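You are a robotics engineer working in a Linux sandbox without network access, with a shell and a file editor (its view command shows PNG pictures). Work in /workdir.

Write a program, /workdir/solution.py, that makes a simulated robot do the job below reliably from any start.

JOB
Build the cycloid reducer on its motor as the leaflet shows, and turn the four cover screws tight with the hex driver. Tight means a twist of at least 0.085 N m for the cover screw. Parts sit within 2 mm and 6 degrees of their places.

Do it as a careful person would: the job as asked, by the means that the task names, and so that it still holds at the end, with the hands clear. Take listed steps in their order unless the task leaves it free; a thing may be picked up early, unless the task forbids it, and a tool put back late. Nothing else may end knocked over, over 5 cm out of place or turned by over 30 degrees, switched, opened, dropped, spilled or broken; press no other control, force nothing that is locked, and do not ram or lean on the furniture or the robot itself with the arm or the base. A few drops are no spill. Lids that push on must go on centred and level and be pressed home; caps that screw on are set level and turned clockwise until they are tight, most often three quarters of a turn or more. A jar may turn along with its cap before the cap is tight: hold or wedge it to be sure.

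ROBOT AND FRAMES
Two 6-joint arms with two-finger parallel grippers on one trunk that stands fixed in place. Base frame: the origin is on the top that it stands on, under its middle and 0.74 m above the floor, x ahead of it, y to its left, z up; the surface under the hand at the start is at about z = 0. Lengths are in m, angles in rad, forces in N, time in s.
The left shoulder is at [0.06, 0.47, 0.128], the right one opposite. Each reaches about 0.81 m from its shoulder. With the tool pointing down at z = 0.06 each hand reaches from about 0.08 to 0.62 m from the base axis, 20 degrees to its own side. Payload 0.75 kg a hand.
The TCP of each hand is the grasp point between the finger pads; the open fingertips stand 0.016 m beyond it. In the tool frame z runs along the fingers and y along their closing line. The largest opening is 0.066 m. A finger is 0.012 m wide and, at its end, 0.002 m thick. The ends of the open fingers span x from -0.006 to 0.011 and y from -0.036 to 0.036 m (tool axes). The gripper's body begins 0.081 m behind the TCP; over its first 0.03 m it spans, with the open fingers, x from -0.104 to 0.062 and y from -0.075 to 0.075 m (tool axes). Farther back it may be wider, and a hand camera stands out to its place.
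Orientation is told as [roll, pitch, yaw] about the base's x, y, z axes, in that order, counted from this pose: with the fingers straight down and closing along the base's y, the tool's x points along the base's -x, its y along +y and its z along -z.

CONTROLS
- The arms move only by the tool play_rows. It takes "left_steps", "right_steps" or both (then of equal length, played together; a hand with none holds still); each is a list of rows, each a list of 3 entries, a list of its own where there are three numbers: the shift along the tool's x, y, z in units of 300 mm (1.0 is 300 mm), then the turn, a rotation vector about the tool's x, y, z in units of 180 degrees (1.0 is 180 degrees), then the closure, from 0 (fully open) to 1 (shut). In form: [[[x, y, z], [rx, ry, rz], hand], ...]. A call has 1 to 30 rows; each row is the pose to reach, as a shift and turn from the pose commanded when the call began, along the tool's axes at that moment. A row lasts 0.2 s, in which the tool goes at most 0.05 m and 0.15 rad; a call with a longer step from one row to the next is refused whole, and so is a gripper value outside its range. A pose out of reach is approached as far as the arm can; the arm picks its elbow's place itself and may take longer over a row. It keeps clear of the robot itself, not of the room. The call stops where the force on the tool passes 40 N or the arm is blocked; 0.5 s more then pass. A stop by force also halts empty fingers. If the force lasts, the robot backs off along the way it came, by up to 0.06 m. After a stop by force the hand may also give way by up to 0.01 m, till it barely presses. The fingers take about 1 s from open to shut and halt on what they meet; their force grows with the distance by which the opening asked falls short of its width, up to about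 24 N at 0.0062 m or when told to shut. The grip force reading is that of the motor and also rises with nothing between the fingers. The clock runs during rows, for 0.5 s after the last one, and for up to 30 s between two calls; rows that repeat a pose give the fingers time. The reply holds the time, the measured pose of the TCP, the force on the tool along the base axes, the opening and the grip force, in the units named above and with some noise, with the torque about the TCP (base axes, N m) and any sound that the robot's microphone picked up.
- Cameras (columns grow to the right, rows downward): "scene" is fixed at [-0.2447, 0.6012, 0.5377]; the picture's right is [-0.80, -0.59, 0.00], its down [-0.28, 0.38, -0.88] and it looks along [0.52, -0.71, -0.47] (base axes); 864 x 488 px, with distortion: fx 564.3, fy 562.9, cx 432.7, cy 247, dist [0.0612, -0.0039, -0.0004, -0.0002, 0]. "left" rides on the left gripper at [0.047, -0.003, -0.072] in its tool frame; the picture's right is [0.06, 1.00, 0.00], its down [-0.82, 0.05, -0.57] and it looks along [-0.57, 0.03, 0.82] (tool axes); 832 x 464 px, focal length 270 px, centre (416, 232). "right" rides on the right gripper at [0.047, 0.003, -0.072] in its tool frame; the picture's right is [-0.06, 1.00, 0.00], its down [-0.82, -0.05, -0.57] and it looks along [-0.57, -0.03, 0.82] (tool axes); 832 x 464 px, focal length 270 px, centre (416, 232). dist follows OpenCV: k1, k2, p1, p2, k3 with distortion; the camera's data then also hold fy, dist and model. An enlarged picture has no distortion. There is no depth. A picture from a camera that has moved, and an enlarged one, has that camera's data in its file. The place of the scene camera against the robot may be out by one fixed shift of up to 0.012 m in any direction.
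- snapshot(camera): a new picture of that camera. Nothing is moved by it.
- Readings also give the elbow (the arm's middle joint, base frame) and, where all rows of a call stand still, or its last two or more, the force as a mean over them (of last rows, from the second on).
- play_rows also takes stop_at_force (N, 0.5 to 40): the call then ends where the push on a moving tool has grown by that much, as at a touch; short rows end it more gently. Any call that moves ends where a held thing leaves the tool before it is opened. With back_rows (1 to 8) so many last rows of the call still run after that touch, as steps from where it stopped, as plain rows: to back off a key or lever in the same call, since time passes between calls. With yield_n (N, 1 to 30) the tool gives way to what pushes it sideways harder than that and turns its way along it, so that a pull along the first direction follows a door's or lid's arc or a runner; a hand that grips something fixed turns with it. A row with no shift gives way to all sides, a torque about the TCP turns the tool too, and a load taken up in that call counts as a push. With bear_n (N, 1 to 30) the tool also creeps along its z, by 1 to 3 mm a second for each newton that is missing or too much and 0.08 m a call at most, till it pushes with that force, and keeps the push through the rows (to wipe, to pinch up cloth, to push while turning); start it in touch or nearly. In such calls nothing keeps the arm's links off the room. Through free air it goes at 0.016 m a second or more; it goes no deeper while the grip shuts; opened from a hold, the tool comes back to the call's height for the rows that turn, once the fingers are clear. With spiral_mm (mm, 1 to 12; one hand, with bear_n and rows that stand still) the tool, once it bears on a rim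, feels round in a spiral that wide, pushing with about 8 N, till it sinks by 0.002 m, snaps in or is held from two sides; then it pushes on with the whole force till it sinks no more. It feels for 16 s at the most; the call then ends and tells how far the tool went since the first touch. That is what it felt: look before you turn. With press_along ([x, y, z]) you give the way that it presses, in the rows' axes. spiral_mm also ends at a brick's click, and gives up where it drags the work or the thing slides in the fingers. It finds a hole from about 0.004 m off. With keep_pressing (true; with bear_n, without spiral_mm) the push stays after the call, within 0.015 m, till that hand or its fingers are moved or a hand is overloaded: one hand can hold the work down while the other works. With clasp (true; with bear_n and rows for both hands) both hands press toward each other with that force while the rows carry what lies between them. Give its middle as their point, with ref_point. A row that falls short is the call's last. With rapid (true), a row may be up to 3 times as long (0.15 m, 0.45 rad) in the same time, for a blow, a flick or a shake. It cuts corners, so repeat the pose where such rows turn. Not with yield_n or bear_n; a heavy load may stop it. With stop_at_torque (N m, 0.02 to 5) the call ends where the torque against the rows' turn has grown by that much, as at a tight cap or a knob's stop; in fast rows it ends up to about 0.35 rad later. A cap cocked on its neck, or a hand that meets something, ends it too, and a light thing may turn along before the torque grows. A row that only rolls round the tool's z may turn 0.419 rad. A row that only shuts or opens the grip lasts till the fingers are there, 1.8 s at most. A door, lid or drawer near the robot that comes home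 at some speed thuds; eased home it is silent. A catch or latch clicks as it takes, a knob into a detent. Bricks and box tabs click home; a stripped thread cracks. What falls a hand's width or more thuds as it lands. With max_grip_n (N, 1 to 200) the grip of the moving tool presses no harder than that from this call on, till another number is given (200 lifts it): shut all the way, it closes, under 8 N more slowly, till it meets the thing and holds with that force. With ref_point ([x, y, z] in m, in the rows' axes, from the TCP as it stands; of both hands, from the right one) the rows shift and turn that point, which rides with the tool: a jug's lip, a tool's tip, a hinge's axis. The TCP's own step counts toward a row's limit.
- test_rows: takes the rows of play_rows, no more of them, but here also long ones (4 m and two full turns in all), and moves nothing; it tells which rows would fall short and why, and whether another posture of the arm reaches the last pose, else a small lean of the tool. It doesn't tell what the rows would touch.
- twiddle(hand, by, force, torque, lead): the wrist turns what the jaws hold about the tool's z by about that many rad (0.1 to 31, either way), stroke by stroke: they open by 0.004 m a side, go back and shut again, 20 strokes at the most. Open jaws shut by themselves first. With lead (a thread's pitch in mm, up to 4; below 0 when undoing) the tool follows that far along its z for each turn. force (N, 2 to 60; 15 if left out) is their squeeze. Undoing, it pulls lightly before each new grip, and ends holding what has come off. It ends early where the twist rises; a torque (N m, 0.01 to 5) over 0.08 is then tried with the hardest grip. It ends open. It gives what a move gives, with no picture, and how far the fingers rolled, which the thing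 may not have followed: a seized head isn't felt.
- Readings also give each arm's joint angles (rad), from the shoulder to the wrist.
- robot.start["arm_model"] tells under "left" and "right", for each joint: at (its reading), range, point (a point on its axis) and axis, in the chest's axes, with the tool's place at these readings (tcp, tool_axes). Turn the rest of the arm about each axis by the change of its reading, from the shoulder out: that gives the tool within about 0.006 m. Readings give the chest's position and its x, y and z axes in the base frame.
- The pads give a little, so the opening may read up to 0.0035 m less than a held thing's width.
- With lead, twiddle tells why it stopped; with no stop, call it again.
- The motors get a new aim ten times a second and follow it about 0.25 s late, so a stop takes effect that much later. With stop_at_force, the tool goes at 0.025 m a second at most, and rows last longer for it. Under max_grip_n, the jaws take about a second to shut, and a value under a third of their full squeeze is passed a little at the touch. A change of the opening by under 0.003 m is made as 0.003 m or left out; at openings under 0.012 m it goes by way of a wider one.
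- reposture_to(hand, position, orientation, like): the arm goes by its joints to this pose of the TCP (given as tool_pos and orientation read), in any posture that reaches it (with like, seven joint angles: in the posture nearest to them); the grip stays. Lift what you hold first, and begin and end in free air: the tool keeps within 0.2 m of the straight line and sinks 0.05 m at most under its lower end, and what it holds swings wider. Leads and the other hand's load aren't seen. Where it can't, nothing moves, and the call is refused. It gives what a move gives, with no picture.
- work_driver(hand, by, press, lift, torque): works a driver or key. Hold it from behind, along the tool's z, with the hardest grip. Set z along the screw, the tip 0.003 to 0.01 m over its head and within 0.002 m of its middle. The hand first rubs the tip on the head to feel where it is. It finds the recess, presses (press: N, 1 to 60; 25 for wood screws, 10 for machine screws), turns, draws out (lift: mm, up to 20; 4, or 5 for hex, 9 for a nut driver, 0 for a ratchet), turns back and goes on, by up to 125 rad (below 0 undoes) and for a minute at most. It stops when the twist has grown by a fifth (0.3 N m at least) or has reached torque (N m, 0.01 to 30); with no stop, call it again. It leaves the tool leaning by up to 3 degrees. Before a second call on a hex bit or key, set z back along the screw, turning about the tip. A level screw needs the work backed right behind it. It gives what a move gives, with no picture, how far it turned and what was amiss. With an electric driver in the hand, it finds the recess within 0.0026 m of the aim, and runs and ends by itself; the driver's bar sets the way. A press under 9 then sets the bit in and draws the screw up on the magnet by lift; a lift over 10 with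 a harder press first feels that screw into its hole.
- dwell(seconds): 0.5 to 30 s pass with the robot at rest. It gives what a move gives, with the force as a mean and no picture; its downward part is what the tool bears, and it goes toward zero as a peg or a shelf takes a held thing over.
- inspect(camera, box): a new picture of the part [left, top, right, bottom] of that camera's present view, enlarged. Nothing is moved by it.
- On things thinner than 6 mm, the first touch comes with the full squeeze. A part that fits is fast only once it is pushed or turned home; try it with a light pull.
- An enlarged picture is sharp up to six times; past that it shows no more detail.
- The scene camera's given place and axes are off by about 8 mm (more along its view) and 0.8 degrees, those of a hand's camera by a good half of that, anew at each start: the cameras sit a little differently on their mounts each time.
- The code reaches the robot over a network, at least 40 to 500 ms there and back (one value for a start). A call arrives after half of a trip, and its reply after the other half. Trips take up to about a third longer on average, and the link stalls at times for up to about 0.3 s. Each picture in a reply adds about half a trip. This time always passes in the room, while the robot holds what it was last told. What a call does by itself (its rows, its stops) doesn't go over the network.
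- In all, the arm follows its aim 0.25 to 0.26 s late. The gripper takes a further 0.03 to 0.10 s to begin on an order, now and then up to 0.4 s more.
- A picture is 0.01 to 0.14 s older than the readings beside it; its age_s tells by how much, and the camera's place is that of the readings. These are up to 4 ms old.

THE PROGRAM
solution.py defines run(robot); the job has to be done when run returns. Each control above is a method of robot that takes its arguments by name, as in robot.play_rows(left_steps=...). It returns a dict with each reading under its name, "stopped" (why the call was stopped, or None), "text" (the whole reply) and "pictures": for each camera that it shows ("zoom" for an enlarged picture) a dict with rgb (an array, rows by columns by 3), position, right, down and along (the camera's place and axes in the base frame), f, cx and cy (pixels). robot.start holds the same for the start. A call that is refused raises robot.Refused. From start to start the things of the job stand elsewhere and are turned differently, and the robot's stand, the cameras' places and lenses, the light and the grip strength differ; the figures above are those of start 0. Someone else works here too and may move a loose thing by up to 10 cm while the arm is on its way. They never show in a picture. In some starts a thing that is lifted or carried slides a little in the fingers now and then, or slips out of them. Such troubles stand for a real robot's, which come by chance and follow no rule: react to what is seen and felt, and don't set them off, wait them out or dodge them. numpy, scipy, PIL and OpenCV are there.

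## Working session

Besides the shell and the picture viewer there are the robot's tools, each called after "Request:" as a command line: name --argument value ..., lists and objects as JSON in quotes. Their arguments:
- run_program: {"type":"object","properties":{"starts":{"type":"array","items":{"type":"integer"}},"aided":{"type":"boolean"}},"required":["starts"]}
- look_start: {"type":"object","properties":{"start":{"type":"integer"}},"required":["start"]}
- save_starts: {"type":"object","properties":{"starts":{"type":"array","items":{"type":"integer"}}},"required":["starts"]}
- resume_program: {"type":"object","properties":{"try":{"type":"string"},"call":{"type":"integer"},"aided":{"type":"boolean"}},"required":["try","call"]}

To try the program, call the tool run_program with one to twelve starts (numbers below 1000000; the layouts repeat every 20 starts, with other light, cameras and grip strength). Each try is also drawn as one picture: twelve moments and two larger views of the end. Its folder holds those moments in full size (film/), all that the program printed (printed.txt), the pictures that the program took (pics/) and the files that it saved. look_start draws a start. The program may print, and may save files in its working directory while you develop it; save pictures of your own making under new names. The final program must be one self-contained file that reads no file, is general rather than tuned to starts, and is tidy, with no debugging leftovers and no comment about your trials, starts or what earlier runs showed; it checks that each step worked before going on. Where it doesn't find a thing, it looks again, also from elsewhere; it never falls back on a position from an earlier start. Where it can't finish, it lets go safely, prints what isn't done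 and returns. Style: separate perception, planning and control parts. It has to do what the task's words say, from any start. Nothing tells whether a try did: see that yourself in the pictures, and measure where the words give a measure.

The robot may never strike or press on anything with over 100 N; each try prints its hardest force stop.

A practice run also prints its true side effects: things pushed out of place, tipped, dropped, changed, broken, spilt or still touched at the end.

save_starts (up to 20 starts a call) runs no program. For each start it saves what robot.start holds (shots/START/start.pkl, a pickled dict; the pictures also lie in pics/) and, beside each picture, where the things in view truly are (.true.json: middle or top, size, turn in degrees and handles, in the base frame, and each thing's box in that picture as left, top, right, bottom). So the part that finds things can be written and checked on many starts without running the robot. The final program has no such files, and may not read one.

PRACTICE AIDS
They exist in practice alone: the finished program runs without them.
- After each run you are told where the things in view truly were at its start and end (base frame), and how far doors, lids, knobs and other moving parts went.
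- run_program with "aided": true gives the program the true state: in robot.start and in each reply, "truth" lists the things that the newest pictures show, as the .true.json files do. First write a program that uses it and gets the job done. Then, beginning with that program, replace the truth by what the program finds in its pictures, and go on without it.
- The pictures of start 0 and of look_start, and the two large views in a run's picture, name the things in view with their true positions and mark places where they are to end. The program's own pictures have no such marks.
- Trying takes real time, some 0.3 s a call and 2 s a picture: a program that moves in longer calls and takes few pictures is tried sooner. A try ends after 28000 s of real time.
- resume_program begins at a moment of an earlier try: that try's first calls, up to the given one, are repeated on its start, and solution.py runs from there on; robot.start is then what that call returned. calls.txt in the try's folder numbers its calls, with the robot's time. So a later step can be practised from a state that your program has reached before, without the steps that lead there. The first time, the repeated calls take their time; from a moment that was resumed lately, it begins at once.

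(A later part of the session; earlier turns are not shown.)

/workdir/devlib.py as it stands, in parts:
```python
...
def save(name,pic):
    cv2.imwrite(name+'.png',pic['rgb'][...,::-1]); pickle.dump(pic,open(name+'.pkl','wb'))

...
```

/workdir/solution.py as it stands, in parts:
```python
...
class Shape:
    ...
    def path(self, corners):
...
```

View /tmp/m093c.png

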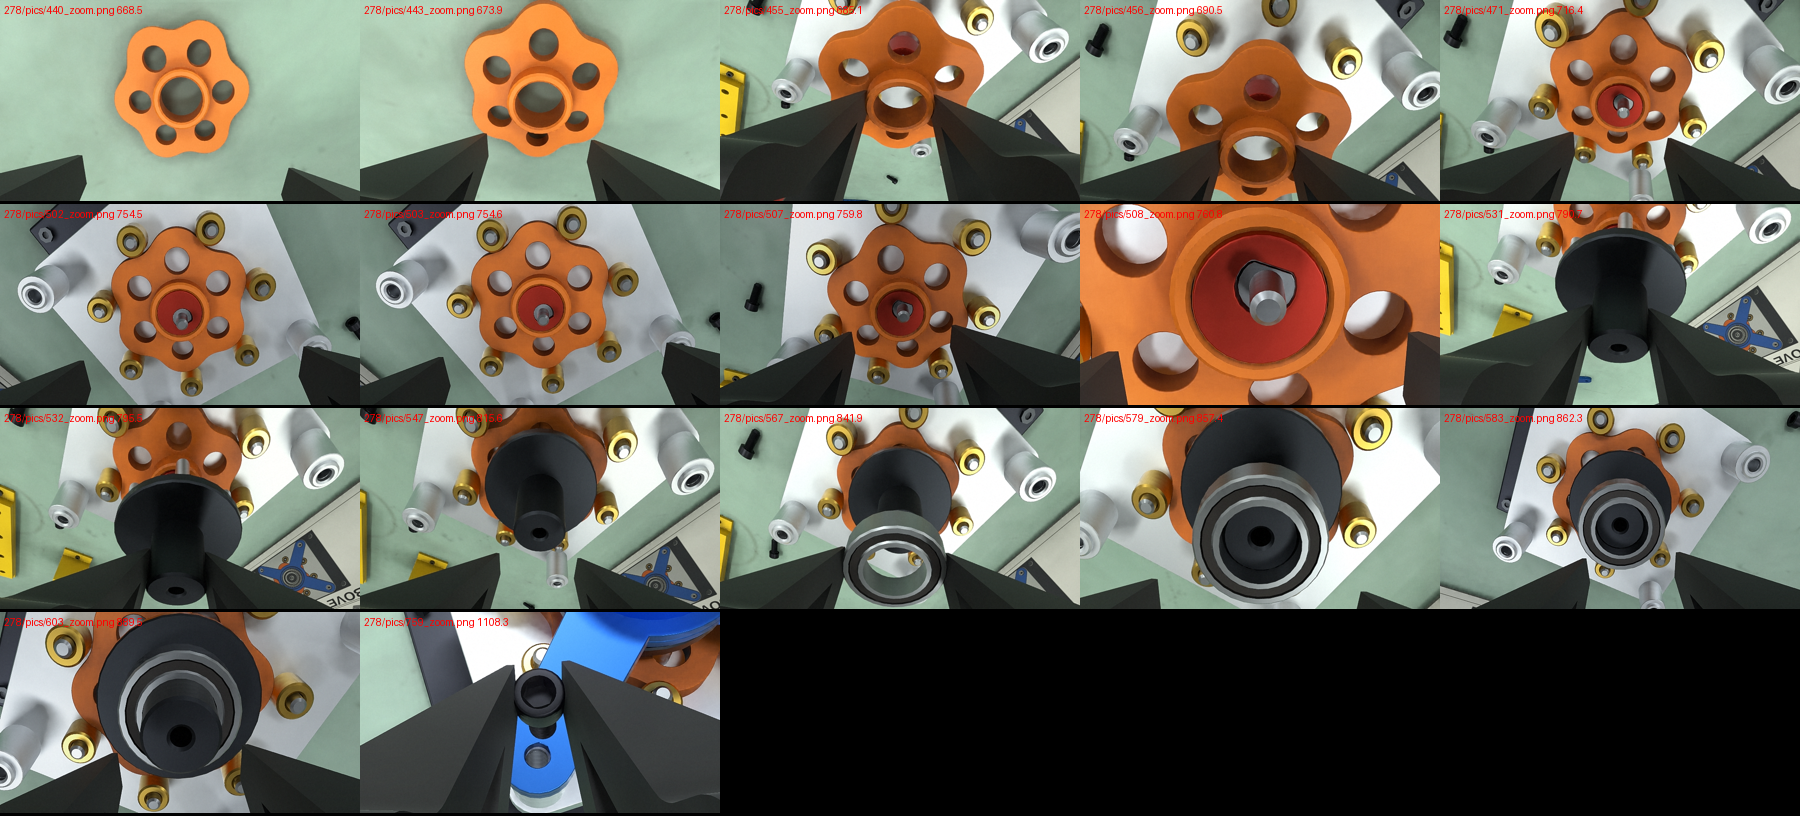

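```bash
cd /workdir && sed -n 2150,2170p solution.py; python3 - <<'E'
from PIL import Image, ImageDraw
import glob,re,os
def pics(s):
    T={}
    for l in open(f'runs/093_start{s}/calls.txt'):
        m=re.match(r'(\d+) ([\d.]+) s',l)
        if m: T[int(m[1])]=float(m[2])
    fs=[(int(os.path.basename(f).split('_')[0]),f) for f in glob.glob(f'runs/093_start{s}/pics/*.png')]
    return [(n,f,T.get(n,-1)) for n,f in sorted(fs)]
W,H=300,172
o=Image.new('RGB',(W*6,H*3))
for r,(s,n0) in enumerate(((262,249),(275,149),(277,185))):
    P=pics(s); i=[k for k,p in enumerate(P) if p[0]==n0][0]
    for c,(n,f,t) in enumerate(P[i-2:i+4]):
        a=Image.open(f).convert('RGB'); a.thumbnail((W,H)); ImageDraw.Draw(a).text((4,4),f[14:]+f' {t}',fill=(255,0,0)); o.paste(a,(c*W,r*H))
o.save('/tmp/m093d.png')
E
cmp solution.py runs/093_start262/solution.py && echo "solution.py is the one that was run"; grep -n "open(\|pickle\|imwrite\|truth\|\.save(" solution.py | head; head -30 solution.py
```

```text
class Fitter:
    """Moves things with the fingers."""

    def __init__(self, cell, scout):
        self.cell, self.scene, self.scout = cell, cell.scene, scout

    def take(self, arm, thing, grasp):
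        """Looks at a thing once more from just above, grips it, and lifts it."""
        kind, opening = thing.kind, grasp.width + PLAY
        clear = thing.highest - apply(thing.pose @ grasp.hand, TIP_CORNERS)[:, 2].min() + 0.003
        hover = max(HOVER, clear + 0.014)
        arm.grip(opening)
        self.cell.go(arm, arm.posture(shifted(thing.pose @ grasp.hand, hover * UP)))
        fit = fit_resting(arm.look(thing.middle, kind.size + 0.008), kind, thing.pose, 0.005)
        if fit.share < (0.35 if kind in (FLANGE, DRIVER) else 0.5):
            self.scene.blanks.append(thing.middle)
            raise Trouble("the %s is not under the fingers" % kind.name)
        thing.pose = fit.pose
        hand = thing.pose @ grasp.hand
        arm.sink(hand, clear)
        patience, slack = (0.7, 0.0065) if kind is DRIVER else (0.35, 0.004)
solution.py is the one that was run
"""Builds the cycloid reducer on its motor and tightens the four cover screws with the hex driver.

Perception finds things by their colours and then fits edge models to enlarged hand-camera pictures.
Planning models the arms and the scene, and chooses views, grasps and routes.
Control moves the arms, checks each step by sight and by touch, and raises Trouble where one went wrong.
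"""

import collections
import contextlib
import functools
import math

import cv2
import numpy as np
from scipy.ndimage import gaussian_filter, gaussian_filter1d
from scipy.optimize import minimize
from scipy.spatial.transform import Rotation
from scipy.stats import theilslopes

# ======================================================================================
# Geometry.  A pose is a 4 x 4 matrix; lengths are in m and angles in rad.
# ======================================================================================

MM = 0.001
DEG = math.pi / 180
UP = np.array([0.0, 0.0, 1.0])
FINGERS_DOWN = np.diag([-1.0, 1.0, -1.0])
PAD = np.array([3.0, 0, 14.0]) * MM
HANDLE_PAD = np.array([2.0, 0, 4.0]) * MM
YAWS = np.arange(24) * 15 * DEG
```

View /tmp/m093d.png

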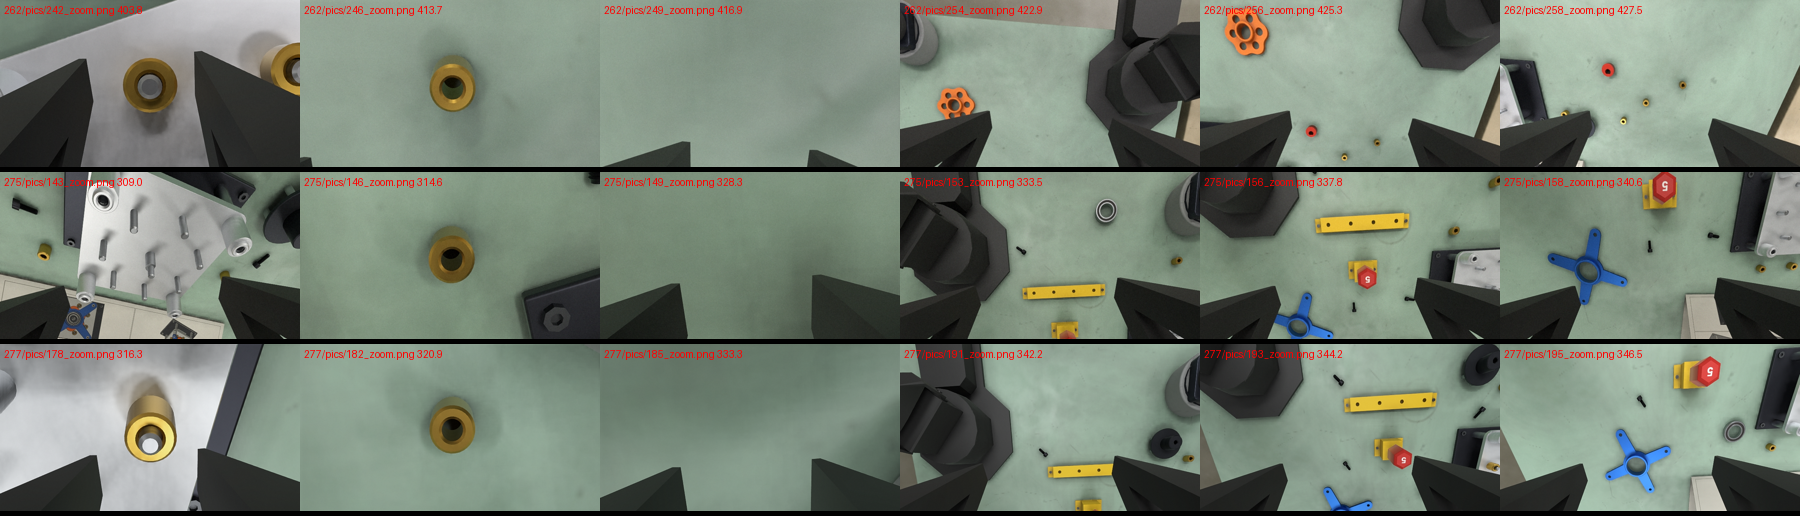

